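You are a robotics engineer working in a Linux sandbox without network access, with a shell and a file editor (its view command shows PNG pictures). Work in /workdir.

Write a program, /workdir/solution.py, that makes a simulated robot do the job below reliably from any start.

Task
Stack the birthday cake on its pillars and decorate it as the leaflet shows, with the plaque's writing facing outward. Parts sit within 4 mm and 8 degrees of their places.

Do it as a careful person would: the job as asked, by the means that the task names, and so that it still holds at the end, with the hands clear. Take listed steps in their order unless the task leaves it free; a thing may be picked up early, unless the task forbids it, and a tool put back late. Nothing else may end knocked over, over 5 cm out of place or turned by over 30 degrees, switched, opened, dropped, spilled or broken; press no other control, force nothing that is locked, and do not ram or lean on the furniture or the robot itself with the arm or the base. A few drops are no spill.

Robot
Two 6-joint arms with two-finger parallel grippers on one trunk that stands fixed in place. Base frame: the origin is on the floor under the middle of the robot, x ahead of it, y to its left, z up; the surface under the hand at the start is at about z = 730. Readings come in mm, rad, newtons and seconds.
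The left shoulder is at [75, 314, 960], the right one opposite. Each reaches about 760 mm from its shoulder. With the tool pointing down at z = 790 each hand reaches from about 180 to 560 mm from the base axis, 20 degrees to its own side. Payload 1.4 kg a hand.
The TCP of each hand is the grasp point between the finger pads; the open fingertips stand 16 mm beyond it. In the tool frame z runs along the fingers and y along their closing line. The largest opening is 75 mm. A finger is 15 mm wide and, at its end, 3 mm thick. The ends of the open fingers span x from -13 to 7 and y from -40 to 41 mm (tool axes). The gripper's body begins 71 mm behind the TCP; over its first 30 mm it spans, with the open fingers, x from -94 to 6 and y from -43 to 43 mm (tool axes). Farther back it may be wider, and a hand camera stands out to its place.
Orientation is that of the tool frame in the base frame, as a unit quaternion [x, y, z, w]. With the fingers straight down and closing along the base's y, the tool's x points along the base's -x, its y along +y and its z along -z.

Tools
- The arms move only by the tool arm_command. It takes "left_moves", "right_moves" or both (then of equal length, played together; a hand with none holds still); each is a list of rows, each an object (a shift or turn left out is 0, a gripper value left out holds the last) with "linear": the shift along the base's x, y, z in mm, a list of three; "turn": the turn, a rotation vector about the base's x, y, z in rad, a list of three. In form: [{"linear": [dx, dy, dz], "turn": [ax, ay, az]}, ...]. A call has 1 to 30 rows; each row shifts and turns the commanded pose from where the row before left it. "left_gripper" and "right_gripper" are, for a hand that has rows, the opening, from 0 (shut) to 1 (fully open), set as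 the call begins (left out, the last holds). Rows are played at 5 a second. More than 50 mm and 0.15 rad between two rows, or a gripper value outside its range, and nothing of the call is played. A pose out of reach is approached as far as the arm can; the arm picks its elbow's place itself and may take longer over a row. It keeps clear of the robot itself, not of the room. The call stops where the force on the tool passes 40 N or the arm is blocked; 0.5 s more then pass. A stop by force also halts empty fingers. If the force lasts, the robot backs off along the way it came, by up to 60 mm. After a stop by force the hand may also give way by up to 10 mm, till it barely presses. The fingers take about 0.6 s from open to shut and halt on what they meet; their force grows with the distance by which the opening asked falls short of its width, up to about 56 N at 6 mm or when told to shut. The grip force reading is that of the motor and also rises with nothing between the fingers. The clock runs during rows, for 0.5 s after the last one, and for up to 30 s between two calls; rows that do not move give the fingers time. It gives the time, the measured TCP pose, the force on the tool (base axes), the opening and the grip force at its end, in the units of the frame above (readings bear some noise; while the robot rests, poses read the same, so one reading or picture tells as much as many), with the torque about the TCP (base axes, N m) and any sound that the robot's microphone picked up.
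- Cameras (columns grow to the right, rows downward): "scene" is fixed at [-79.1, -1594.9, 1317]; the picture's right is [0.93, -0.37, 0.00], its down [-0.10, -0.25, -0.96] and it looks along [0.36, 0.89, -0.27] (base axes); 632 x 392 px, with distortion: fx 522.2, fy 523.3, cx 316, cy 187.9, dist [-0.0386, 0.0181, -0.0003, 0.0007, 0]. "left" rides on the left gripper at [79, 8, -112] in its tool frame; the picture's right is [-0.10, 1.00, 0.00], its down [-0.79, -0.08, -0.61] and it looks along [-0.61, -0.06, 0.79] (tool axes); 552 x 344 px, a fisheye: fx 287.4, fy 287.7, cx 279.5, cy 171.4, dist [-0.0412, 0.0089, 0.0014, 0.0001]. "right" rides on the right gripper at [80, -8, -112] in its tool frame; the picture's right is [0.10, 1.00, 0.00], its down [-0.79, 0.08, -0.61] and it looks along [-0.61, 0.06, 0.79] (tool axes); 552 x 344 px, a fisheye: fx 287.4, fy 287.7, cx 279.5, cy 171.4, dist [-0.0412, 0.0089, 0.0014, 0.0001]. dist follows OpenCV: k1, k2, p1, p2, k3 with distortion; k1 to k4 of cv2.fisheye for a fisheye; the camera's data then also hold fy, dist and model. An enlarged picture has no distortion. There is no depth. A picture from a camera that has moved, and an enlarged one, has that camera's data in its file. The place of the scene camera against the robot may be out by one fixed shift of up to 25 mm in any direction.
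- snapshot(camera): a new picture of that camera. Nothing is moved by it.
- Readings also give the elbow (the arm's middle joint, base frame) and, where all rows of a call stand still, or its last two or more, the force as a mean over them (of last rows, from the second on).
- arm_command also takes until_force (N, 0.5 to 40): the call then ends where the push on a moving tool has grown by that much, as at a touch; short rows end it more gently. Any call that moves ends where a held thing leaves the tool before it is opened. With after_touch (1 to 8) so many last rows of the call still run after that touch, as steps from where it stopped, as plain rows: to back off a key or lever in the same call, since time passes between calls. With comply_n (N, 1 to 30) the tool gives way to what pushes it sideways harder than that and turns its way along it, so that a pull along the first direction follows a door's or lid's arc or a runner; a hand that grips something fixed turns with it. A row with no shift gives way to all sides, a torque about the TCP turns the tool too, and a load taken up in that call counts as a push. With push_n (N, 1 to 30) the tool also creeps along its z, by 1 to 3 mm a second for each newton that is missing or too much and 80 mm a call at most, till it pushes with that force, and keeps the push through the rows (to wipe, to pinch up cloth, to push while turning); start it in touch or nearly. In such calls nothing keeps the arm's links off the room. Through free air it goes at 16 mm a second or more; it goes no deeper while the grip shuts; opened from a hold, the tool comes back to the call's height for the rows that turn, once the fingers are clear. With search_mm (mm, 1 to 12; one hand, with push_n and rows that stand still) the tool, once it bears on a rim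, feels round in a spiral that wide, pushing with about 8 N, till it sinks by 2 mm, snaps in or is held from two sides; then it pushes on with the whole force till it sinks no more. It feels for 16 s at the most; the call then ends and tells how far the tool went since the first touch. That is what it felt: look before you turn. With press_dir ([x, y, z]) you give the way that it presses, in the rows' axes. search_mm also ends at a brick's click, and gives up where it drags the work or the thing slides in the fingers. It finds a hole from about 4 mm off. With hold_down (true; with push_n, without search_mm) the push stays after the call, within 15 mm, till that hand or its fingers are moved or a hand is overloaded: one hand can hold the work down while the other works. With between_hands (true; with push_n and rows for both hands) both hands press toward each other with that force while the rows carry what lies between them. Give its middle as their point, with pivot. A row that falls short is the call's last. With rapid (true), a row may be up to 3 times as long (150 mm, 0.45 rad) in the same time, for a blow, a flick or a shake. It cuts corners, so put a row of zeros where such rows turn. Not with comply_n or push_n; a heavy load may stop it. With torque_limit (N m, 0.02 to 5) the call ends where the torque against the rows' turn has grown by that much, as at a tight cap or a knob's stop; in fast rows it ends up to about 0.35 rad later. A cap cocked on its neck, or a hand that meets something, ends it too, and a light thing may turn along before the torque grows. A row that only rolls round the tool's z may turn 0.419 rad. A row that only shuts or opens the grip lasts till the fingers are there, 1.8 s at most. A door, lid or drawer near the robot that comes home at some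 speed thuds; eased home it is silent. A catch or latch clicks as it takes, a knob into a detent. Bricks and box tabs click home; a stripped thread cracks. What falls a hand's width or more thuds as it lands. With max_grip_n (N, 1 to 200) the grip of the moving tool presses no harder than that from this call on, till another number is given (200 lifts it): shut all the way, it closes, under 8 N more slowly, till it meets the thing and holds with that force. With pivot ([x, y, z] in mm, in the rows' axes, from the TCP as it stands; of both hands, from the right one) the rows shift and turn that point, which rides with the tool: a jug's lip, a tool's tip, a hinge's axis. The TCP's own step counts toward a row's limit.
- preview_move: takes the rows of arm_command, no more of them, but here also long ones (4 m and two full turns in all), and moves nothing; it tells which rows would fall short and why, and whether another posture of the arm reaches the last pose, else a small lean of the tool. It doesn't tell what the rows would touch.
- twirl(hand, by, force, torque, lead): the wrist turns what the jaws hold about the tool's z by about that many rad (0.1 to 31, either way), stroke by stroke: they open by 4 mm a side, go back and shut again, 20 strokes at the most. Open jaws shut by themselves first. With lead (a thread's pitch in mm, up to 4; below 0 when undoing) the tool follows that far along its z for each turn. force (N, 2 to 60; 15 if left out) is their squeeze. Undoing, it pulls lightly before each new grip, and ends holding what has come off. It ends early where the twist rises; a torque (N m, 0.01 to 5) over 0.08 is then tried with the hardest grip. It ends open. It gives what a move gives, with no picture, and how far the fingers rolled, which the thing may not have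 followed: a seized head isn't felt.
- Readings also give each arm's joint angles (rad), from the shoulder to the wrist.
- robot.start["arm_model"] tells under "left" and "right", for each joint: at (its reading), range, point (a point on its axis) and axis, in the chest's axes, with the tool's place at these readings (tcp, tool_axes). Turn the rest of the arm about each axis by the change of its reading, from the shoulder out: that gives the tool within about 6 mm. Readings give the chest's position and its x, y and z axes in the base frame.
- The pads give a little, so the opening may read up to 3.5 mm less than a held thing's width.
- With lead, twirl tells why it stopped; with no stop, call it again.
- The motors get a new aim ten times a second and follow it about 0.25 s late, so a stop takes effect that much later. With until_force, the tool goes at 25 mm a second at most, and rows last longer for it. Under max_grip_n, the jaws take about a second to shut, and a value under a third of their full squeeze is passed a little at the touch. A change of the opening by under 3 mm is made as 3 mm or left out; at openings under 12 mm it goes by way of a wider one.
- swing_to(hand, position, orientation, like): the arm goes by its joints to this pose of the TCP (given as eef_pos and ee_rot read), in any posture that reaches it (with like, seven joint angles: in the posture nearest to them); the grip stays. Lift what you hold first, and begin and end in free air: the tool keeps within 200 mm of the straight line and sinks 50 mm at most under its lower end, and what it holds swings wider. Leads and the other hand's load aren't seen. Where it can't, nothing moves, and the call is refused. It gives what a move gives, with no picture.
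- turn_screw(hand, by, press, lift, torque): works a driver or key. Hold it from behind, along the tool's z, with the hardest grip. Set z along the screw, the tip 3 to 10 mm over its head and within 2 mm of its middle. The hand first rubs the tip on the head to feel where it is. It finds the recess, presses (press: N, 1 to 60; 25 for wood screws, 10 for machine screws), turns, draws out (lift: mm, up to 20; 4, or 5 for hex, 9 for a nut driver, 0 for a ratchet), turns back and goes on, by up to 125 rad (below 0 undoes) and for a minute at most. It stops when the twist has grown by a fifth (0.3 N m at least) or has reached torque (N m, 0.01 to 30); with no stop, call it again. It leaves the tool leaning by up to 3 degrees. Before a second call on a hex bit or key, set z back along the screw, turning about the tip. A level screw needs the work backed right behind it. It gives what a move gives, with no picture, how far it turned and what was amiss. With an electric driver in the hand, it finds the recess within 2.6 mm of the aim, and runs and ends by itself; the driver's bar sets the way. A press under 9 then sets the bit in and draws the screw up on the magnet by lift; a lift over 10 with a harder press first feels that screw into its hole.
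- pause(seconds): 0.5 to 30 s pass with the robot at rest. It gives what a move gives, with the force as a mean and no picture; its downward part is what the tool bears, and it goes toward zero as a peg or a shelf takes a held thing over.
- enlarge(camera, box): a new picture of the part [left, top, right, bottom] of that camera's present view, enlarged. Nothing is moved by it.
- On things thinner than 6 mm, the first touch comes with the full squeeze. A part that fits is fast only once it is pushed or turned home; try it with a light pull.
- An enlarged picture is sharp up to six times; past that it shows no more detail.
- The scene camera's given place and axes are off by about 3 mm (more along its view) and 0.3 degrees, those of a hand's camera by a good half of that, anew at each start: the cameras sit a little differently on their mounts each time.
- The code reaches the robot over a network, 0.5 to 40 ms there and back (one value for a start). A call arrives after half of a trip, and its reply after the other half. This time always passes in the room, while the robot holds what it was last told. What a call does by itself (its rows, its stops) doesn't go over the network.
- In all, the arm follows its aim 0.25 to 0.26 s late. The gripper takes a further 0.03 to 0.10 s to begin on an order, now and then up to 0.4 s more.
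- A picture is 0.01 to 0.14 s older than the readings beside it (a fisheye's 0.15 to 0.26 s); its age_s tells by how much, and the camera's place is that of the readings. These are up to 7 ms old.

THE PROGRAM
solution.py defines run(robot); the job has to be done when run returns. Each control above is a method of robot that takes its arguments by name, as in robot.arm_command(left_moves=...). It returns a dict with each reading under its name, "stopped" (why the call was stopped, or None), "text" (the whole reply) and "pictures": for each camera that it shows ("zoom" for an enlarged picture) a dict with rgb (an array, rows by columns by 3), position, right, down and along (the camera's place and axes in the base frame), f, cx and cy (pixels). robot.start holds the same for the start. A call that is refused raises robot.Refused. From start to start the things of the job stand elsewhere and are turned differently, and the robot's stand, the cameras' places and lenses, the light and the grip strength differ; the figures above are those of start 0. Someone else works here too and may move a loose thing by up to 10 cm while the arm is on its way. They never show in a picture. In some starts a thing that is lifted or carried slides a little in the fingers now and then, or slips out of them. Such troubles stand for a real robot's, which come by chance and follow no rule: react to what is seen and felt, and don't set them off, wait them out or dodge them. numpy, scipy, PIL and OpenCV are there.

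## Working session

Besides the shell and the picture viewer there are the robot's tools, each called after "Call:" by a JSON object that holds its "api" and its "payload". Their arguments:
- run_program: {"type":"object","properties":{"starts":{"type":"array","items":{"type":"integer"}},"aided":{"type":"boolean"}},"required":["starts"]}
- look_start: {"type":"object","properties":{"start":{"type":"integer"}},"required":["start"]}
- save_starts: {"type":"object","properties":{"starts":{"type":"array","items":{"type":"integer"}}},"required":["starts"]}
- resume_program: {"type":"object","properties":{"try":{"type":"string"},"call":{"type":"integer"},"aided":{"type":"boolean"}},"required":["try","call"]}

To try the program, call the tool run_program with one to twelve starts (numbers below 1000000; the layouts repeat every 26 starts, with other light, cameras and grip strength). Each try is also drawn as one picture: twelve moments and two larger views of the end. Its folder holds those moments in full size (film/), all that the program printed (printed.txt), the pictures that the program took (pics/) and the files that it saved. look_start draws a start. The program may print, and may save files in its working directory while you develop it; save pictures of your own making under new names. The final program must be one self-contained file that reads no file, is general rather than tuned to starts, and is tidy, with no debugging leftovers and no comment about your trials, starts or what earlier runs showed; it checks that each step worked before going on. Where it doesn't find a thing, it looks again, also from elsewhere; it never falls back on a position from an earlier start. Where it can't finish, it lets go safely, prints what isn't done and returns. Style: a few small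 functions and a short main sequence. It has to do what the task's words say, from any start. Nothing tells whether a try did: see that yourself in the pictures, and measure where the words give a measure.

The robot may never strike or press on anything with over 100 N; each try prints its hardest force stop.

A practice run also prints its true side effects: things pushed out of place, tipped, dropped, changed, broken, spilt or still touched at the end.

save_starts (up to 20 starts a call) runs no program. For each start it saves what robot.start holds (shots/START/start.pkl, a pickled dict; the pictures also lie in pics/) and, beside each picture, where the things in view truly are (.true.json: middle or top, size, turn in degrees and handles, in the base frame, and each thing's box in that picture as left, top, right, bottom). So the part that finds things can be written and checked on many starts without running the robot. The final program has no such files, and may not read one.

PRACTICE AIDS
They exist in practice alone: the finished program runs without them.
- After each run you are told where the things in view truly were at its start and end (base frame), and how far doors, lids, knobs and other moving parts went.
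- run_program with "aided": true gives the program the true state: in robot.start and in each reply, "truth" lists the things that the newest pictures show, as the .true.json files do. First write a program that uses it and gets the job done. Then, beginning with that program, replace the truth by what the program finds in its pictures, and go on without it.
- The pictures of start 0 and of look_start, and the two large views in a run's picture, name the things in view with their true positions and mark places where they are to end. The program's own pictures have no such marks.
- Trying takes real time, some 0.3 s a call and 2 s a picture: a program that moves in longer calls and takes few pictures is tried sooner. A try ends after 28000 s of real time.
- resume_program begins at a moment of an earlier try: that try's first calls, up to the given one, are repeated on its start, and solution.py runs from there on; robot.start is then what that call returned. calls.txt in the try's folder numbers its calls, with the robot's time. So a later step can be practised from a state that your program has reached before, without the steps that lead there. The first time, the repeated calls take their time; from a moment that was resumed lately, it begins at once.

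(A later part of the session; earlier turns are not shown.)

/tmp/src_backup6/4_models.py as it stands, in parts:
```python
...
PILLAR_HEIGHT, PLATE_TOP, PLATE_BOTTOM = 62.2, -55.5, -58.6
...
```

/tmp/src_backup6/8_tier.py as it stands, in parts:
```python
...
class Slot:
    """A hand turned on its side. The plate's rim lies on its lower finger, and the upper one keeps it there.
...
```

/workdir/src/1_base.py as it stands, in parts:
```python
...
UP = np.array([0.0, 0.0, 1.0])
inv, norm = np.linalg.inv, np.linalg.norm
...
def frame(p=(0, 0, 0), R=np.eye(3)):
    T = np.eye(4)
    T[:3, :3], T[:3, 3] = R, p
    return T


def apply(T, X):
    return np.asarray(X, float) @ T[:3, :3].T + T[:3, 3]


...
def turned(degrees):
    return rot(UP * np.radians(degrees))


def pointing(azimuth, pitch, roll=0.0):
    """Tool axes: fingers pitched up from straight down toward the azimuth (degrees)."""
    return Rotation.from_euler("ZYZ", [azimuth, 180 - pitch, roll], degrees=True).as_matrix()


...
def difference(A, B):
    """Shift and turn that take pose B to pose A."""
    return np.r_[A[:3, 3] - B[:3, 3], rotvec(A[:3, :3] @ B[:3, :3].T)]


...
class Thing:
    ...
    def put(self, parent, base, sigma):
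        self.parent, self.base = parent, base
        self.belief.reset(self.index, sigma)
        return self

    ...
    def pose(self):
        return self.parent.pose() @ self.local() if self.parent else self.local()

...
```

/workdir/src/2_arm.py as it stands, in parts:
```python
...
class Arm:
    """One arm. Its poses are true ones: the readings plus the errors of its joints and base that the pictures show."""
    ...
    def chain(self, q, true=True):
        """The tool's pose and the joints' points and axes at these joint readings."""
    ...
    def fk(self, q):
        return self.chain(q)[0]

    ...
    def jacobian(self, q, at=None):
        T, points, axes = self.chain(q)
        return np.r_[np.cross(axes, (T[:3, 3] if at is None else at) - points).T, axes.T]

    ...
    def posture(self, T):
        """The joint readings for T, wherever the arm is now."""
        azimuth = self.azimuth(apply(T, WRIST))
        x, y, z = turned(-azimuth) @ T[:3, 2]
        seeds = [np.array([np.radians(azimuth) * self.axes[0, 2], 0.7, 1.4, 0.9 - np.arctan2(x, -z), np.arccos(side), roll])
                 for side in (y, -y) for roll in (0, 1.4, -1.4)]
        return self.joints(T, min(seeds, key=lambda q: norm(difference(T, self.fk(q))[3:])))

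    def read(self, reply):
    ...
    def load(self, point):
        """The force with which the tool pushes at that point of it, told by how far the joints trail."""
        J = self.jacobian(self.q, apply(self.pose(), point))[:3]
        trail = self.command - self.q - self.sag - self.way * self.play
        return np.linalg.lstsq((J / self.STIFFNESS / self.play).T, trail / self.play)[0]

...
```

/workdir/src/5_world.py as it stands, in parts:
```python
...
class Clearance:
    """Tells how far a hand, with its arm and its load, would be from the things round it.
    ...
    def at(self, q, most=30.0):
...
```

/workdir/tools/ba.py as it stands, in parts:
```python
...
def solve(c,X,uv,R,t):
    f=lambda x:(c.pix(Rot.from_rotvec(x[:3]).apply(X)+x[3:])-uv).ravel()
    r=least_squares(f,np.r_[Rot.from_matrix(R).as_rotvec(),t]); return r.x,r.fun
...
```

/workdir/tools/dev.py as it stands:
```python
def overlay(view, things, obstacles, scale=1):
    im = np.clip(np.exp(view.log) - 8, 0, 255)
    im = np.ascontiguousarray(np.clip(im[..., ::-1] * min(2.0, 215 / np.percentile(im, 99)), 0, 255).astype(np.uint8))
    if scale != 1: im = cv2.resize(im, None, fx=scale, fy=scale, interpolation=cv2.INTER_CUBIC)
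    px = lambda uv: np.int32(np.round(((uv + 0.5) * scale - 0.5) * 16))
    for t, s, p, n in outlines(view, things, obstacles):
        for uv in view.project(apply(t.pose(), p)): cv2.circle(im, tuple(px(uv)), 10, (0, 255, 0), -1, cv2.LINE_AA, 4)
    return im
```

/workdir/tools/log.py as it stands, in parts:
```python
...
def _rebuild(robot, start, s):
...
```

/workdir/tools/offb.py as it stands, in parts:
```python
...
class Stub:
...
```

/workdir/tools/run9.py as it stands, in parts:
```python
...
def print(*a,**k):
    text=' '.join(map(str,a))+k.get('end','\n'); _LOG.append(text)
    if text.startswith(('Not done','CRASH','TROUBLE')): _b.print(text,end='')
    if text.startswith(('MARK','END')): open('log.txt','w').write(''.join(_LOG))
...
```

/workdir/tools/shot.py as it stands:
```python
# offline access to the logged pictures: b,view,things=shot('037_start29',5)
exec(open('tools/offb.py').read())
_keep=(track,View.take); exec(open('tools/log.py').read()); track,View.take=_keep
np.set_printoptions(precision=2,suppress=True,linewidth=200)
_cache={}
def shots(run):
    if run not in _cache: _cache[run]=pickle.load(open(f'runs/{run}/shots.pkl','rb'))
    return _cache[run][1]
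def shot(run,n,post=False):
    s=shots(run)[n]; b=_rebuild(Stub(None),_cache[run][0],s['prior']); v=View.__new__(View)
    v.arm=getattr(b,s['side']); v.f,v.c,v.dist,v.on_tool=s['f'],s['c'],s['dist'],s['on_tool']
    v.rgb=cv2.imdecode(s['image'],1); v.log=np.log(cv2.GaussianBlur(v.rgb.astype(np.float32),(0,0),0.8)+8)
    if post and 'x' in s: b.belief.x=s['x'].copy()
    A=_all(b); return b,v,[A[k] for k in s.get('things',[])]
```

```bash
cd /workdir; cat tools/offb.py; for s in 79 82 88; do echo == $s; awk '/STEP the small tier/,/STEP the crown/' runs/046_start$s/log.txt | cut -c1-230 | head -60; done
```

```text
import pickle,time,sys,glob,json
exec(''.join(open(f).read() for f in sorted(glob.glob('src/[1-8]_*.py'))+['tools/dev.py']))
sys.path.insert(0,'tools'); from mont import mont
np.set_printoptions(precision=2,suppress=True,linewidth=200)
class Stub:
    Refused=KeyError
    def __init__(s,start): s.start=start
    def swing_to(s,**k): return s.start
def layout(s):
    """bench with the true layout"""
    d=pickle.load(open(f'shots/{s}/start.pkl','rb')); b=Bench(Stub(d)); th={}
    for c in ('scene','right','left'):
        for t in json.load(open(f'shots/{s}/pics/000_{c}.true.json'))['things']: th[t['name']]=t
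    def put(thing,name,z,local=(0,0,0)):
        t=th[name]; R=rot(UP*np.radians(t['yaw']+90)); thing.put(None,frame(np.r_[t['centre'][:2],z]-R@local,R),[0]*6); b.found.add(thing)
    put(b.cake,'large cake tier',820); put(b.stand,'small cake tier',785); put(b.tray,'gold crown',761.5,(0,-52,0))
    return b

class Fake:
    """ideal robot for dry runs"""
    Refused=KeyError
    def __init__(s,start): s.start=start; s.time=0; s.calls=0
    def swing_to(s,**k): raise KeyError
    def snapshot(s,**k): return {}
    enlarge=pause=snapshot
def dry(s):
    """bench whose arms go exactly where they are told"""
    global look,recognise,View,drive,confirm
    b=layout(s); b.log=[]
    def send(arm,commands,**o):
        for c in commands:
            b.log.append((arm,np.array(c)))
        arm.command=arm.q=np.array(commands[-1]); arm.robot.time+=len(commands)*0.2+0.5
        g=o.get(arm.side+'_gripper')
        if g is not None:
            arm.width=75*g; arm.body[0].base,arm.body[1].base=frame([0,arm.width/2,0]),frame([0,-arm.width/2,0])
    def drive(plans,**o):
        for arm,c in plans.items(): send(arm,c,**o)
    for a in (b.left,b.right): a.play=np.full(6,1e-9); a.robot=Fake(a.robot.start); a.STIFFNESS=np.full(6,1e12)
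    look=lambda bench,arm,things,*a,**k:{t:1.0 for t in things}
    View=lambda *a,**k:None
    truth={t:t.pose() for t in (b.cake,b.stand,b.tray,b.block)}
    def recognise(bench,view,root,*a,**k):
        if root not in seen: root.put(None,truth[root],[0]*6); seen.add(root)
        return True
    seen=set(); confirm=lambda *a:True
    return b

def decorate(b):
    seats=PILLAR_SEATS+[PLAQUE_SEAT]
    for t,s in zip(b.pillars+[b.plaque],seats): t.put(b.cake,frame(s),[0]*6)
    for c in ('pink','yellow'):
        for t,s in zip([t for t in b.things if t.name==c+' rose'],ROSE_SEATS[c]): t.put(b.cake,frame(s),[0]*6)
== 79
STEP the small tier
  choose pillar [11.9 25.  40.6 40.6]
[121][122] fit 0.86[123] fit 0.89  grasp err [-0.   0.3  0.6] width 22.4 cam [-1.  -0.4  1.8]
[124]   drag [-50. -35.   0.] [-53.1 -35.1  -0. ] [-5.5 -4.3 -0.9] [310. -64.  -2.] [316.  -60.9] -1
[125]  left 0.44 [ 0.1 -0.2  1.4] [4.  0.7 0. ]
[126][127][128]   shove (10, 24) [26.7 47.1  0. ] [ 2.3  4.2 -1.6] [ 463.6 -235.8] 0
[129]   shove (10, 24) [30.6 53.3  0. ] [ 1.7  2.9 -1.4] [ 492.7 -181.3] -1
[130]   shove (10, 24) [29.9 48.9  0. ] [ 2.2  3.  -2.2] [ 520.6 -131.2] -1
[131][132]   slot right 22 [ -2.4  -0.2 -10.9] 0.95 -> [ 2.3 -1.1 -0.7]
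[133]   slot right 10 [-1.  -1.  -1.2] 0.93 -> [-0.2 -0.5 -0.2]
[134]   slot right 2 [0.1 1.7 0.9] 0.95 -> [ 0.1  0.2 -0.8]
[135][136]   slot left 22 [4.  0.5 6. ] 0.97 -> [ 2.4 -1.4  5.2]
[137]   slot left 10 [ 2.2 -1.4  8.8] 0.97 -> [ 1.3 -1.7  4.2]
[138]   slot left 2 [-3.7  1.2  0.2] 0.97 -> [ 5.6 -1.   9.5]
TROUBLE Trouble('the left arm cannot reach')
[139][140]   slot right 22 [-2.6 -1.9 -4.2] 0.88 -> [ 1.5 -1.4  2. ]
[141]   slot right 10 [ 1.3 -1.6  1.1] 0.93 -> [ 1.7 -0.7  0.9]
[142]   slot right 2 [ 0.4 -0.  -0.4] 0.95 -> [-0.2  0.2 -0.1]
[143]  bear [[-0.8, 6.8, 6.7], [5.1, -6.7, 18.4]] gap 203.1 load [[-0.2, 0.2, 2.7], [-2.1, 1.0, 0.7]]
[144][145]   tip right 72.7 2.2   tip left 120.0 -0.5[35. 11.] [ 529.9 -139.9  889.8] [ 5.6 -1.3 -2.5] [np.False_, np.False_]
TROUBLE Hopeless('the small tier is no longer on the hands')
Not done: the small tier: the small tier is no longer on the hands
MARK the_small_tier 1201.2
STEP the crown
== 82
STEP the small tier
  choose pillar [11.8 25.  38.  38. ]
[124][125] fit 0.89[126] fit 0.92  grasp err [-0.3 -0.2  0.7] width 23.1 cam [ 0.9  0.3 -0.8]
[127]   drag [-35. -10.   0.] [-29.1 -11.5  -0. ] [-7.9 -2.2  0.6] [318. -61.  -4.] [322.4 -59.7] -3
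[128]  left 0.81 [-0.   0.   0.7] [ 0.3 -0.3 -0.1]
[129][130][131]   shove (10, -12) [-4.5 60.9 -0. ] [-0.8  3.6  0.2] [ 541.4 -242.2] 0
[132]   shove (10, -12) [-8.9 57.6  0. ] [-0.6  3.8 -0.5] [ 532.9 -182.8] 1
[133]   shove (10, -12) [-5.4 54.5  0. ] [-0.3  3.4 -0.8] [ 527.7 -127.3] 1
TROUBLE Trouble('the right arm cannot reach')
TROUBLE Trouble('the right arm cannot reach')
TROUBLE Trouble('the right arm cannot reach')
TROUBLE Trouble('the right arm cannot reach')
TROUBLE Trouble('the right arm cannot reach')
TROUBLE Trouble('the right arm cannot reach')
TROUBLE Trouble('the right arm cannot reach')
Not done: the small tier: the right arm cannot reach
MARK the_small_tier 1184.9
STEP the crown
== 88
STEP the small tier
  choose pillar [11.9 25.  50.6 50.6]
[117][118] fit 0.92[119] fit 0.9  grasp err [-0.6 -0.8  0.6] width 23.2 cam [ 0.7  0.2 -0.4]
[120]   drag [-50. -40.   0.] [-53.5 -36.   -0. ] [-5.1 -5.3  0.2] [312. -57.  -1.] [316.9 -53.3] -2
[121]  left 0.76 [ 0.2 -0.7  3.2] [1.3 0.1 0. ]
[122][123][124]   shove (45, 12) [-21.3  43.6   0. ] [-1.3  5.  -5.1] [ 575.9 -251.1] -9
[125]   shove (45, 12) [-18.5  40.2   0. ] [-1.5  5.4 -6.2] [ 562.4 -216.7] -13
[126]   shove (45, 12) [-19.4  44.1   0. ] [-0.6  4.6 -6.8] [ 546.6 -179.8] -14
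[127]   shove (45, 12) [-17.3  39.7   0. ] [-1.5  5.5 -5.3] [ 533.6 -145.2] -16
[128]   shove (45, 12) [-6.7  9.3  0. ] [-2.   4.8 -4.6] [ 529.5 -138.5] -18
[129]   shove (45, 12) [-3.5  5.6  0. ] [-1.6  4.3 -4.7] [ 528.1 -135.7] -18
[130][131]   slot right 22 [ -3.3  -1.1 -10.5] 0.92 -> [-1.6 -0.7 -4.3]
[132]   slot right 10 [-1.5  2.  -2.3] 0.92 -> [0.9 0.2 0.8]
[133]   slot right 2 [-0.9 -0.6 -3.4] 0.94 -> [ 0.8 -0.4 -0.3]
[134][135]   slot left 22 [-0.4  3.4  2.7] 0.98 -> [0.9 0.2 1.3]
[136]   slot left 10 [-0.3  1.6  0.7] 1.0 -> [ 0.1 -0.4  0.6]
[137]   slot left 2 [-1.8  0.9 -0.4] 1.0 -> [-0.7  0.8 -1.4]
  bear [[-2.7, 3.2, -0.2], [0.0, -4.1, 3.1]] gap 164.2 load [[-0.3, 1.2, 1.4], [0.2, -0.8, 1.0]]
[138][139]   tip right 75.7 -3.9   tip left 78.5 -2.3[ 95. 100.] [ 531.4 -144.6  842.8] [ -0.3   0.5 -19.8] [np.True_, np.True_]
   tip right 75.7 -3.9   tip left 78.5 -2.3  bear [[-0.7, 0.5, -3.3], [-1.0, 0.1, -2.9]] gap 166.4 load [[-0.6, 2.0, 2.7], [0.6, -2.2, 3.0]]
[140][141]   tip right 75.4 -3.7   tip left 79.8 -1.1[ 94. 100.] [ 530.1 -144.7  849. ] [ -0.3  -1.3 -19.4] [np.True_, np.True_]
   tip right 75.4 -3.7   tip left 79.8 -1.1  bear [[-2.3, 0.9, -2.8], [-2.3, 0.8, -2.8]] gap 167.5 load [[-0.3, 1.9, 2.9], [0.9, -2.5, 2.9]]
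[142][143]   tip right 76.1 -4.1   tip left 80.2 -1.6[90. 97.] [ 531.  -143.3  864.6] [ -1.    1.5 -19.5] [np.True_, np.True_]
  bear [[-1.6, 0.4, -3.4], [3.9, -1.5, 6.9]] gap 166.0 load [[-1.1, 1.9, 3.3], [1.1, -2.9, 3.3]]
[144][145]   tip right 77.1 -3.6   tip left 78.8 -6.1[79. 61.] [ 531.7 -144.9  980.9] [  1.7   0.9 -21.2] [np.True_, np.True_]
  bear [[0.3, 0.9, -1.0], [2.4, -2.6, 9.7]] gap 164.5 load [[-1.6, 1.9, 2.8], [1.3, -2.9, 2.2]]
[146][147]   tip right 73.7 -5.0   tip left 80.0 -1.4[89. 97.] [ 427.2 -101.5  981.9] [  1.    1.7 -11.6] [np.True_, np.True_]
  bear [[-0.6, 2.2, 4.1], [-0.9, -0.8, 6.0]] gap 163.7 load [[-1.9, 1.3, 2.5], [1.7, -2.6, 2.7]]
[148][149]   tip right 74.0 -4.7   tip left 80.4 -1.6[83. 89.] [317.8 -47.2 982.5] [-0.6  0.2 -1.6] [np.True_, np.True_]
  bear [[-0.8, 1.5, 2.6], [-0.7, 1.4, -4.5]] gap 166.4 load [[-1.4, 1.4, 2.3], [1.4, -2.4, 2.9]]
[150][151]   tip right 73.4 -4.1   tip left 80.3 -1.5[84. 90.] [315.4 -45.5 962.6] [-2.5 -1.4 -2.2] [np.True_, np.True_]
   studs [[-0.3, 0.6, 22.7], [-0.5, 0.2, 18.9], [-0.2, 0.3, 22.7]]
TROUBLE Trouble('the left arm cannot reach')
[152][153]TROUBLE Trouble('the right arm cannot reach')
[154][155]TROUBLE Trouble('the right arm cannot reach')
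[156][157]TROUBLE Trouble('the right arm cannot reach')
[158][159]TROUBLE Trouble('the right arm cannot reach')
[160][161]TROUBLE Trouble('the right arm cannot reach')
[162][163]TROUBLE Trouble('the right arm cannot reach')
Not done: the small tier: the right arm cannot reach
MARK the_small_tier 1289.3
STEP the crown
```

```bash
cd /workdir; for s in 84 85 87; do echo == $s; awk '/STEP the small tier/,/STEP the crown/' runs/046_start$s/log.txt | cut -c1-200 | grep -v slot | head -40; done
```

```text
== 84
STEP the small tier
  choose pillar [11.9 25.  40.5 40.5]
[133][134] fit 0.89[135] fit 0.83  grasp err [0.3 0.2 1.3] width 22.0 cam [-1.5  0.6 -0.2]
[136]   drag [-50. -40.   0.] [-52.  -38.2  -0. ] [-5.8 -5.3  0.7] [313. -65.  -6.] [318.  -62.4] -6
[137]  left 0.47 [ 0.1 -0.2  0.7] [ 2.1  1.1 -0. ]
[138][139][140]   shove (10, 0) [10.8 56.4  0. ] [ 1.   4.4 -2.3] [ 508.3 -238.7] -2
[141]   shove (10, 0) [ 8.3 59.7  0. ] [ 0.7  3.6 -2.7] [ 516.8 -178.6] -2
[142]   shove (10, 0) [ 7.2 38.6  0. ] [ 0.7  4.4 -2.4] [ 523.8 -138.8] -2
  bear [[-0.4, 1.2, 1.3], [1.1, -1.9, 1.9]] gap 167.7 load [[-0.1, 1.8, 1.2], [-0.3, -1.2, 0.4]]
[151][152]   tip right 77.6 -3.9   tip left 79.0 -2.1[ 96. 100.] [ 524.6 -140.2  843.6] [-0.1  0.6 -2.2] [np.True_, np.True_]
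   tip right 77.6 -3.9   tip left 79.0 -2.1  bear [[0.7, 0.6, 1.6], [-0.9, -0.4, -4.0]] gap 168.8 load [[0.1, 2.1, 2.2], [0.2, -1.8, 2.7]]
[153][154]   tip right 72.7 -3.6   tip left 81.6 -1.6[70. 97.] [ 525.9 -142.   851.1] [-2.3  1.6 -1.4] [np.True_, np.True_]
   tip right 72.7 -3.6   tip left 81.6 -1.6  bear [[-1.4, -0.5, -1.4], [-1.8, -0.9, -4.7]] gap 166.8 load [[-0.2, 2.4, 2.2], [0.3, -1.6, 3.2]]
[155][156]   tip right 63.5 -4.2   tip left 89.7 1.4[67. 68.] [ 526.5 -146.6  864.3] [-3.4  3.8 -1.8] [np.True_, np.False_]
  bear [[3.2, -1.2, 9.1], [0.3, -2.2, 1.9]] gap 165.5 load [[0.1, 2.5, 2.4], [-0.3, -1.0, 2.8]]
[157][158]   tip right 78.4 -3.9   tip left 77.0 -2.9[91. 91.] [ 530.7 -133.4  986.4] [-1.7  2.4 -0.8] [np.True_, np.True_]
  bear [[1.2, 1.1, 1.7], [1.5, -0.2, 0.2]] gap 166.8 load [[-0.9, 1.5, 2.4], [-0.3, -1.8, 3.0]]
[159][160]   tip right 77.0 -3.5   tip left 77.5 -2.9[88. 96.] [425.4 -97.7 987.3] [-2.5  2.  -3.9] [np.True_, np.True_]
  bear [[-0.6, -0.5, 0.1], [1.2, -0.8, 4.1]] gap 166.7 load [[-0.8, 2.8, 1.8], [0.5, -2.7, 2.9]]
[161][162]   tip right 76.7 -3.9   tip left 78.7 -2.1[87. 96.] [323.1 -63.6 981.6] [ 0.1  2.1 -7.2] [np.True_, np.True_]
  bear [[-2.7, -0.9, -3.7], [-0.5, -0.5, -1.2]] gap 168.2 load [[-0.8, 2.8, 1.5], [0.2, -1.5, 3.4]]
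[163][164]   tip right 76.9 -4.0   tip left 78.6 -2.4[87. 95.] [322.3 -62.6 961.8] [-0.   3.8 -7.7] [np.True_, np.True_]
   studs [[-2.7, -1.1, 17.2], [-2.1, -0.5, 21.9], [-2.9, -0.4, 22.3]]
  bear [[1.5, -0.6, 0.8], [0.2, -0.5, 0.3]] gap 168.6 load [[-0.4, 2.8, 1.6], [0.0, -1.6, 3.1]]
[165][166]   tip right 77.2 -3.8   tip left 78.9 -2.5[88. 95.] [324.  -61.4 963.6] [-0.8  3.5 -6.7] [np.True_, np.True_]
   studs [[-0.7, -0.2, 19.2], [-1.0, -0.7, 23.0], [-0.3, -0.8, 24.5]]
  bear [[-2.7, -0.3, -2.0], [-1.1, -0.1, -0.5]] gap 168.7 load [[-0.2, 2.4, 2.2], [0.7, -2.2, 3.4]]
[167][168]   tip right 76.8 -3.9   tip left 78.8 -1.6[86. 92.] [321.8 -61.8 944.6] [-0.3  2.8 -7.7] [np.True_, np.True_]
   studs [[-2.1, -0.8, 0.8], [-1.5, -0.1, 4.0], [-2.4, 0.0, 4.8]]
  bear [[-2.5, 0.1, -0.1], [-0.7, 0.4, -3.0]] gap 168.4 load [[0.6, 2.0, -0.7], [0.4, -0.8, 0.5]]
[169][170]   tip right 75.0 -4.8   tip left 79.9 -4.6[86. 91.] [319.6 -62.4 941.3] [-0.3  0.1 -7.8] [np.True_, np.True_]
   studs [[-0.9, -1.6, -0.2], [-0.3, -0.8, -0.3], [-1.3, -0.7, 0.1]]
[171][172]  stacked [90. 93.] [-0.6 -0.4 -0.  -0.1  0.1  0.1]
MARK the_small_tier 1299.5
STEP the crown
== 85
STEP the small tier
  choose pillar [11.9 25.  50.8 50.8]
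[130][131] fit 0.92[132] fit 0.91  grasp err [-0.5  0.5  0.2] width 23.1 cam [ 1.3  1.5 -0.1]
[133]   drag [-50. -45.   0.] [-55.5 -39.8  -0. ] [-4.8 -6.   0.5] [308. -59.   2.] [312.  -54.8] 2
[134]  left 0.36 [0.1 0.  2.2] [-0.8 -1.1 -0. ]
[135][136][137]   shove (20, 0) [-10.6  53.1  -0. ] [-0.7  4.6 -1. ] [ 538.3 -239.4] 4
[138]   shove (20, 0) [-11.9  56.7   0. ] [-0.7  3.9 -0.8] [ 526.  -182.4] 5
[139]   shove (20, 0) [-7.7 56.3  0. ] [-0.2  3.4 -2.6] [ 517.3 -126.9] 4
  bear [[-1.6, 2.6, 1.2], [-1.2, -1.9, -0.4]] gap 168.0 load [[-0.7, 1.3, 1.2], [-0.3, -0.7, 0.7]]
[148][149]   tip right 77.0 -3.9   tip left 79.6 -2.6[95. 99.] [ 517.3 -128.2  843.3] [-0.2  0.6  4.6] [np.True_, np.True_]
   tip right 77.0 -3.9   tip left 79.6 -2.6  bear [[-0.3, 0.7, -2.8], [0.4, -0.1, -5.6]] gap 168.4 load [[-0.7, 1.9, 2.7], [-0.2, -1.5, 3.3]]
[150][151]   tip right 76.7 -3.9   tip left 80.0 -2.5[ 95. 100.] [ 517.9 -126.7  848.3] [-1.9  0.4  4.2] [np.True_, np.True_]
   tip right 76.7 -3.9   tip left 80.0 -2.5  bear [[-1.6, 0.8, -1.3], [-2.4, -0.0, -1.9]] gap 168.6 load [[-1.1, 1.6, 3.0], [0.4, -1.7, 3.4]]
[152][153]   tip right 74.7 -3.5   tip left 81.8 -1.5[86. 92.] [ 514.6 -129.8  864.7] [-0.3 -1.1  4.7] [np.True_, np.True_]
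  bear [[-2.0, 1.6, -0.1], [0.8, -0.1, 1.4]] gap 166.9 load [[-2.0, 1.1, 3.3], [0.6, -2.4, 3.2]]
[154][155]   tip right 76.6 -3.8   tip left 79.6 -2.6[93. 93.] [ 512.3 -128.6  979.5] [ 1.3 -1.3  4. ] [np.True_, np.True_]
  bear [[1.2, 0.1, 5.4], [2.5, -2.0, 3.5]] gap 166.3 load [[-0.4, 2.6, 2.1], [0.4, -1.7, 3.2]]
[156][157]   tip right 75.5 -4.1   tip left 78.3 -2.6[90. 91.] [411.8 -91.2 982.4] [-0.9 -2.4  2.1] [np.True_, np.True_]
  bear [[3.0, -0.1, 4.5], [1.4, -2.4, 3.8]] gap 164.6 load [[-0.6, 2.7, 2.1], [0.6, -0.6, 3.9]]
[158][159]   tip right 74.4 -4.3   tip left 79.6 -2.6[89. 95.] [314.5 -55.7 982.8] [-0.5 -2.1  2. ] [np.True_, np.True_]
  bear [[0.7, -0.8, -1.4], [0.5, -1.3, -0.1]] gap 166.0 load [[-1.1, 2.1, 2.3], [1.2, -2.0, 3.6]]
[160][161]   tip right 73.4 -5.1   tip left 79.6 -2.5[89. 94.] [314.5 -56.8 963.6] [ 0.6 -0.7  1.6] [np.True_, np.True_]
   studs [[1.3, -1.3, 22.9], [1.2, -1.6, 22.4], [1.5, -1.5, 21.5]]
  bear [[0.8, -0.8, -0.6], [0.2, -1.2, 1.6]] gap 165.3 load [[-0.5, 2.6, 2.2], [0.6, -1.3, 3.5]]
[162][163]   tip right 73.8 -5.1   tip left 79.0 -3.2[86. 94.] [313.5 -56.  963.6] [ 0.8 -0.8  1.7] [np.True_, np.True_]
   studs [[0.2, 0.1, 23.0], [-0.0, -0.4, 22.6], [0.6, -0.4, 21.3]]
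  bear [[1.0, -0.7, -1.1], [0.4, -1.6, 0.2]] gap 164.6 load [[-0.6, 2.4, 2.3], [1.2, -1.9, 3.5]]
[164][165]   tip right 73.8 -5.0   tip left 77.6 -3.6[87. 92.] [314.1 -56.  945.5] [ 0.8 -0.7  1.5] [np.True_, np.True_]
   studs [[0.8, 0.1, 4.8], [0.6, -0.2, 4.6], [0.9, -0.2, 3.3]]
  bear [[-0.7, -0.4, -0.9], [1.8, -1.0, -2.5]] gap 162.8 load [[0.4, 1.6, -0.1], [-0.3, 0.5, 0.4]]
[166][167]   tip right 73.3 -6.4   tip left 76.1 -6.5[87. 89.] [314.  -54.9 941.2] [ 0.  -0.   0.5] [np.True_, np.True_]
   studs [[-0.1, -0.8, -0.0], [0.5, 0.3, -0.0], [-0.7, 0.3, -0.1]]
[168][169]  stacked [91. 92.] [-0.3 -0.7 -0.   0.   0.   0.1]
MARK the_small_tier 1309.7
STEP the crown
== 87
STEP the small tier
  choose pillar [11.9 25.  39.7 39.7]
[129][130] fit 0.92[131] fit 0.96  grasp err [ 0.4 -0.3  1.4] width 22.4 cam [ 2.3  0.7 -4.2]
[132]   drag [-35. -45.   0.] [-33.2 -43.5  -0. ] [-5.1 -6.3  1.2] [314. -64.   1.] [319.2 -60.1] 1
[133]  left 0.78 [ 0.1 -0.   0.9] [ 0.3 -1.1  0. ]
[134][135][136]   shove (10, 0) [-0.9 54.6 -0. ] [-0.3  4.7 -0.2] [ 530.2 -236.4] 0
[137]   shove (10, 0) [-2.5 62.5  0. ] [ 0.3  3.4 -1.2] [ 527.5 -174.6] 1
[138]   shove (10, 0) [-1.2 43.5  0. ] [ 0.2  3.6 -2.2] [ 526.3 -131. ] 1
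  bear [[0.3, 1.5, 0.6], [-0.9, -2.5, 0.9]] gap 168.3 load [[-0.7, 1.7, 0.8], [0.1, -1.0, 0.8]]
[147][148]   tip right 77.9 -3.5   tip left 79.0 -2.8[95. 96.] [ 527.7 -131.7  843.5] [-0.1  0.5  1.3] [np.True_, np.True_]
   tip right 77.9 -3.5   tip left 79.0 -2.8  bear [[2.7, 0.3, 2.4], [-0.2, -1.2, -1.8]] gap 168.8 load [[-0.5, 2.1, 2.2], [0.2, -1.6, 2.9]]
[149][150]   tip right 74.5 -3.7   tip left 81.2 -2.3[71. 98.] [ 528.1 -132.7  852.7] [-2.1 -0.1  1.7] [np.True_, np.True_]
   tip right 74.5 -3.7   tip left 81.2 -2.3  bear [[2.0, 0.9, 1.1], [-4.0, -1.3, -5.3]] gap 167.9 load [[-1.2, 1.6, 2.6], [0.4, -1.3, 3.1]]
[151][152]   tip right 77.4 -3.4   tip left 79.5 -3.0[88. 95.] [ 529.3 -126.4  865. ] [-3.1  3.4  2.7] [np.True_, np.True_]
  bear [[2.9, 1.7, 9.4], [0.9, -2.1, 5.9]] gap 166.3 load [[-1.9, 1.5, 2.0], [0.8, -2.3, 2.4]]
[153][154]   tip right 77.3 -3.9   tip left 78.4 -3.1[92. 93.] [ 533.2 -124.1  987.5] [-2.7  2.1  3.6] [np.True_, np.True_]
  bear [[-1.2, -0.2, -0.6], [0.8, -1.3, 7.0]] gap 166.5 load [[-0.6, 2.6, 1.4], [1.3, -3.1, 2.3]]
[155][156]   tip right 75.0 -4.8   tip left 78.9 -3.1[86. 95.] [428.4 -94.6 990.3] [-0.9  4.1  2.2] [np.True_, np.True_]
  bear [[-1.5, -0.6, 0.6], [0.5, -0.9, 4.7]] gap 165.8 load [[-0.8, 3.2, 1.2], [0.9, -2.8, 2.3]]
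[157][158]   tip right 75.4 -4.5   tip left 79.2 -3.1[88. 95.] [322.4 -58.7 981.3] [-0.6  4.   0.6] [np.True_, np.True_]
  bear [[-1.6, -0.2, -2.4], [-2.3, -0.2, -1.2]] gap 167.5 load [[-1.9, 1.1, 1.9], [1.3, -2.5, 2.5]]
[159][160]   tip right 75.7 -4.8   tip left 79.3 -2.8[88. 92.] [321.6 -57.2 962. ] [-1.   4.2  1.4] [np.True_, np.True_]
   studs [[-3.0, -0.1, 17.2], [-3.1, -0.5, 22.0], [-2.6, -0.4, 23.4]]
  bear [[-0.0, -0.4, -1.0], [-0.7, 0.2, 1.6]] gap 168.3 load [[-0.9, 2.1, 2.0], [1.0, -2.9, 2.5]]
[161][162]   tip right 75.8 -4.9   tip left 79.2 -3.3[88. 89.] [322.4 -57.6 963. ] [-0.4  4.1  1.3] [np.True_, np.True_]
   studs [[-2.1, 0.2, 18.3], [-2.1, -0.1, 23.3], [-1.7, -0.1, 23.9]]
  bear [[0.3, -0.2, 0.7], [-1.1, -0.3, -0.1]] gap 167.9 load [[-0.3, 2.4, 2.0], [0.9, -2.1, 2.6]]
[163][164]   tip right 75.7 -4.8   tip left 79.0 -3.6[92. 93.] [322.9 -57.2 963.7] [-1.1  3.9  1.5] [np.True_, np.True_]
   studs [[-1.4, -0.2, 19.1], [-1.6, -0.7, 23.4], [-0.8, -0.7, 25.0]]
  bear [[-2.5, 0.2, -0.1], [-1.9, -0.2, -1.0]] gap 166.7 load [[-0.5, 1.7, 2.3], [1.1, -2.2, 2.7]]
[165][166]   tip right 75.4 -4.7   tip left 78.5 -2.8[89. 87.] [320.5 -56.5 944.9] [-1.5  2.8  0.9] [np.True_, np.True_]
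   studs [[-2.3, -0.4, 1.1], [-2.2, -0.2, 3.7], [-2.4, -0.1, 5.9]]
  bear [[-1.5, -0.9, 0.4], [-1.9, 1.0, -3.4]] gap 168.5 load [[0.2, 2.0, -0.3], [1.0, -2.2, 0.1]]
[167][168]   tip right 74.6 -5.0   tip left 79.9 -6.0[89. 88.] [319.2 -58.2 941.2] [-0.3  0.3  1. ] [np.True_, np.True_]
   studs [[-0.4, -0.5, -0.5], [-0.3, -0.4, -0.3], [-0.4, -0.4, 0.1]]
[169][170]  stacked [91. 86.] [-0.4 -0.1  0.1 -0.1  0.2 -0. ]
MARK the_small_tier 1283.7
STEP the crown
```

```bash
cd /workdir; export OMP_NUM_THREADS=1; cat > /tmp/g1.py <<'E'
exec(open('tools/shot.py').read())
def bm(run,name='the_plaque'):
    M=pickle.load(open(f'runs/{run}/marks.pkl','rb'))[name]; return _rebuild(Stub(None),M['start'],M)
B={s:bm(f'046_start{s}','the_small_tier') for s in (79,82,84,85,87,88)}
if __name__=='__main__':
  a=B[79].left
  print(a.range); print(a.points); print(a.axes); print(a.zero)
  for q3 in (0.1,0.25,0.45,0.7,0.9,1.1,1.3,2.1,2.3,2.5,2.7,2.9,3.0):
    q=a.zero.copy(); q[2]=q3; T,P,A=a.chain(q,False); print(q3,norm((P[3]-P[1])))
  for s,b in B.items():
    print(s,[ (b.belief.x[a.shift].round(0), (b.belief.x[a.offset]*1000).round(0)) for a in (b.left,b.right)], b.block.pose()[:2,3], b.tray.pose()[:2,3], b.homes[b.stand] if b.stand in b.homes else None)
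E
python3 /tmp/g1.py
```

```text
[[-2.58  3.02]
 [-1.54  2.06]
 [ 0.03  3.05]
 [-1.54  1.54]
 [ 0.03  3.11]
 [-2.06  2.06]]
[[  59.9  299.9  919.1]
 [  75.   313.1  960. ]
 [  92.9  328.8 1222.9]
 [ 282.7  494.9 1220.8]
 [ 312.4  520.9 1146.8]
 [ 282.6  495.  1111.5]]
[[ 0.    0.   -1.  ]
 [-0.66  0.75  0.  ]
 [-0.66  0.75  0.  ]
 [-0.66  0.75  0.  ]
 [ 0.75  0.66 -0.  ]
 [ 0.   -0.    1.  ]]
[-0.72  0.09  1.73  1.32  1.57 -0.71]
0.1 514.942063060125
0.25 516.194624969704
0.45 513.3535982423027
0.7 502.6013513242279
0.9 488.3437022416343
1.1 469.20985254853775
1.3 445.391388305438
2.1 308.6982261514491
2.3 265.889503074143
2.5 220.4442661510792
2.7 172.83244463321535
2.9 123.57126565201631
3.0 98.51170645478896
79 [(array([-26.,   5.,   9.]), array([ -4.,  24., -15., -96., -27., -42.])), (array([21.,  2., -4.]), array([ 6., -9., 12., 92., 27.,  7.]))] [ 484.72 -493.04] [519.56 286.1 ] None
82 [(array([-9.,  1.,  4.]), array([  5.,  16.,  -6., -27.,   3., -20.])), (array([-14.,  -0.,   2.]), array([  5.,  -5.,   8., -52.,  33.,  53.]))] [ 383.97 -375.53] [487.66 255.54] None
84 [(array([-8.,  2.,  3.]), array([  1.,   9.,  -1., -19.,   6.,   1.])), (array([17., -1., -2.]), array([ 1., -4., 11., 71., -2., 18.]))] [ 403.96 -469.84] [477.48 281.83] None
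85 [(array([9., 4., 2.]), array([ 12.,   5.,  12.,  30.,  12., -51.])), (array([16.,  3., -1.]), array([ 2., -8., 17., 65., 22., 24.]))] [ 373.63 -419.97] [491.63 285.62] None
87 [(array([11.,  1.,  3.]), array([ 14.,  13.,   5.,  48.,  22., -57.])), (array([ 4., -3., -1.]), array([ 1., -7., 10., 22.,  2., 72.]))] [ 454.15 -495.09] [509.99 268.61] None
88 [(array([1., 1., 1.]), array([13., 11., -5., 38., 54.,  6.])), (array([-3.,  3.,  1.]), array([-3., -6., 12.,  1., -2.,  9.]))] [ 362.76 -397.61] [530.91 275.05] None
```

```bash
cd /workdir; export OMP_NUM_THREADS=1; cat > /tmp/g2.py <<'E'
exec(open('/tmp/g1.py').read().split("if __name__")[0])
import sys
reach=lambda q: np.sqrt(263.9**2+252.3**2+2*263.9*252.3*np.cos(q[2]-0.24))
def joints(self, T, seed=None):
    weight, q = np.array([1, 1, 1, 200, 200, 200]), self.q if seed is None else seed
    for _ in range(25):
        miss = weight * difference(T, self.fk(q))
        if norm(miss) < 0.05: return q
        J = weight[:, None] * self.jacobian(q)
        step = np.linalg.solve(J.T @ J + 10 * np.eye(6), J.T @ miss)
        q = q + step * min(1, 0.4 / np.abs(step).max())
        q[2] = max(q[2], 0.3)
    return None
Arm.joints=joints
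def setup(b,C,S,yaw=0):
    b.cake.put(None,frame([*C,820],turned(yaw)),[0]*6); b.stand.put(None,frame([*S,785]),[0]*6); b.tier.put(b.stand,frame(-PLATE_BOTTOM*UP),[0]*6)
    b.found={b.room,b.cake,b.stand,b.tray,b.block,b.beyond}
    for a,sd in ((b.left,1),(b.right,-1)): a.q=a.posture(frame([270,430*sd,990],pointing(30*sd,5)))
def report(b,C,S,ang,sw,show=True,out=35):
    setup(b,C,S); res=[]
    for a,sl in ((b.right,Slot(b.right,ang-180,90,sw[0],2.5)),(b.left,Slot(b.left,ang,-90,sw[1],3.3))):
        room=Clearance(b,a,14,but=[b.tier]); 
        for nm,p in (('in',np.r_[S,843.6]+out*sl.outward),('slot',np.r_[S,843.6]),('up',np.r_[S,980]),('over',np.r_[C,980]),('on',np.r_[C,941]),('out',np.r_[C,941]+40*sl.outward)):
            q=a.posture(frame(p)@sl.on_tier)
            if q is None: 
                res.append((a.side,nm,None)); 
                if show: print(a.side,nm,None)
                continue
            J=a.jacobian(q,apply(a.fk(q),sl.point))[:3]; dq=J.T@(sl.weight*UP-2.2*sl.outward)/a.STIFFNESS; qc=q+dq+np.sign(dq)*a.play
            jm=min((q-a.range[:,0]).min(),(a.range[:,1]-q).min()); jc=min((qc-a.range[:,0]).min(),(a.range[:,1]-qc).min())
            res.append((a.side,nm,q,reach(q),room.at(q,60),jm,jc))
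            if show: print(a.side,nm,q,'reach %.0f cmd %.0f gap %.0f jm %.2f %.2f'%(reach(q),reach(qc),room.at(q,60),jm,jc))
    return res
if __name__=='__main__':
    for s in (88,79,82): print(s); report(B[s],[317,-58],[522,-131],104,(-22,-15))
E
python3 /tmp/g2.py
```

```text
88
right in [-0.19  1.32  0.8   1.03  0.48 -0.23] reach 496 cmd 498 gap 26 jm 0.45 0.37
right slot [-0.13  1.19  1.06  0.78  0.49 -0.09] reach 474 cmd 476 gap 13 jm 0.45 0.38
right up [-0.13  1.    0.87  1.15  0.49 -0.09] reach 491 cmd 492 gap 60 jm 0.38 0.35
right over [0.03 0.13 2.25 0.36 0.52 0.22] reach 276 cmd 281 gap 41 jm 0.49 0.42
right on [0.03 0.24 2.32 0.19 0.52 0.22] reach 261 cmd 265 gap 33 jm 0.49 0.42
right out [-0.1   0.31  2.2   0.47  0.49 -0.04] reach 288 cmd 292 gap 42 jm 0.45 0.38
left in [0.32 1.15 1.2  0.29 0.52 0.68] reach 458 cmd 462 gap 19 jm 0.48 0.41
left slot [0.38 1.22 1.06 0.28 0.54 0.77] reach 474 cmd 477 gap 14 jm 0.51 0.44
left up [0.38 1.   0.94 0.63 0.54 0.77] reach 485 cmd 488 gap 60 jm 0.51 0.44
left over [0.41 0.19 2.26 0.07 0.56 0.81] reach 274 cmd 281 gap 40 jm 0.52 0.46
left on [ 0.41  0.3   2.32 -0.1   0.56  0.81] reach 261 cmd 269 gap 21 jm 0.52 0.46
left out [0.3  0.24 2.37 0.05 0.51 0.64] reach 250 cmd 256 gap 28 jm 0.47 0.40
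79
right in [-0.21  1.18  1.06  0.83  0.46 -0.25] reach 474 cmd 476 gap 39 jm 0.42 0.34
right slot [-0.14  1.08  1.26  0.6   0.46 -0.1 ] reach 450 cmd 453 gap 13 jm 0.42 0.35
right up [-0.14  0.87  1.1   0.98  0.46 -0.1 ] reach 469 cmd 472 gap 60 jm 0.42 0.35
right over [0.02 0.03 2.35 0.27 0.5  0.23] reach 256 cmd 261 gap 38 jm 0.46 0.39
right on [0.02 0.14 2.42 0.09 0.5  0.23] reach 238 cmd 244 gap 29 jm 0.46 0.39
right out [-0.12  0.22  2.3   0.38  0.46 -0.05] reach 267 cmd 272 gap 38 jm 0.43 0.35
left in [0.33 1.28 0.93 0.56 0.59 0.71] reach 486 cmd 489 gap 18 jm 0.56 0.49
left slot [0.38 1.39 0.72 0.6  0.62 0.8 ] reach 501 cmd 503 gap 14 jm 0.58 0.52
left up [0.38 1.21 0.54 0.96 0.62 0.8 ] reach 510 cmd 512 gap 60 jm 0.50 0.47
left over [0.4  0.28 2.16 0.23 0.63 0.83] reach 296 cmd 303 gap 41 jm 0.59 0.53
left on [0.4  0.39 2.21 0.08 0.63 0.83] reach 285 cmd 292 gap 22 jm 0.59 0.53
left out [0.3  0.34 2.27 0.21 0.58 0.67] reach 273 cmd 280 gap 28 jm 0.55 0.47
82
right in [-0.19  1.39  0.66  1.13  0.45 -0.25] reach 505 cmd 506 gap 6 jm 0.40 0.35
right slot [-0.13  1.24  0.96  0.86  0.45 -0.12] reach 483 cmd 485 gap 13 jm 0.42 0.35
right up [-0.13  1.06  0.76  1.24  0.45 -0.12] reach 499 cmd 501 gap 60 jm 0.30 0.26
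right over [0.03 0.17 2.22 0.4  0.49 0.19] reach 283 cmd 289 gap 41 jm 0.46 0.39
right on [0.03 0.27 2.29 0.23 0.49 0.19] reach 269 cmd 274 gap 33 jm 0.46 0.39
right out [-0.1   0.34  2.17  0.5   0.46 -0.06] reach 295 cmd 300 gap 41 jm 0.42 0.35
left in [0.32 1.19 1.11 0.4  0.56 0.69] reach 469 cmd 472 gap 18 jm 0.53 0.46
left slot [0.38 1.27 0.95 0.4  0.59 0.78] reach 484 cmd 486 gap 14 jm 0.56 0.49
left up [0.38 1.06 0.83 0.75 0.59 0.78] reach 494 cmd 496 gap 60 jm 0.56 0.49
left over [0.41 0.22 2.22 0.15 0.6  0.82] reach 283 cmd 289 gap 41 jm 0.57 0.51
left on [ 0.41  0.33  2.28 -0.02  0.6   0.82] reach 271 cmd 277 gap 22 jm 0.57 0.51
left out [0.3  0.28 2.33 0.13 0.55 0.65] reach 259 cmd 265 gap 28 jm 0.52 0.45
```

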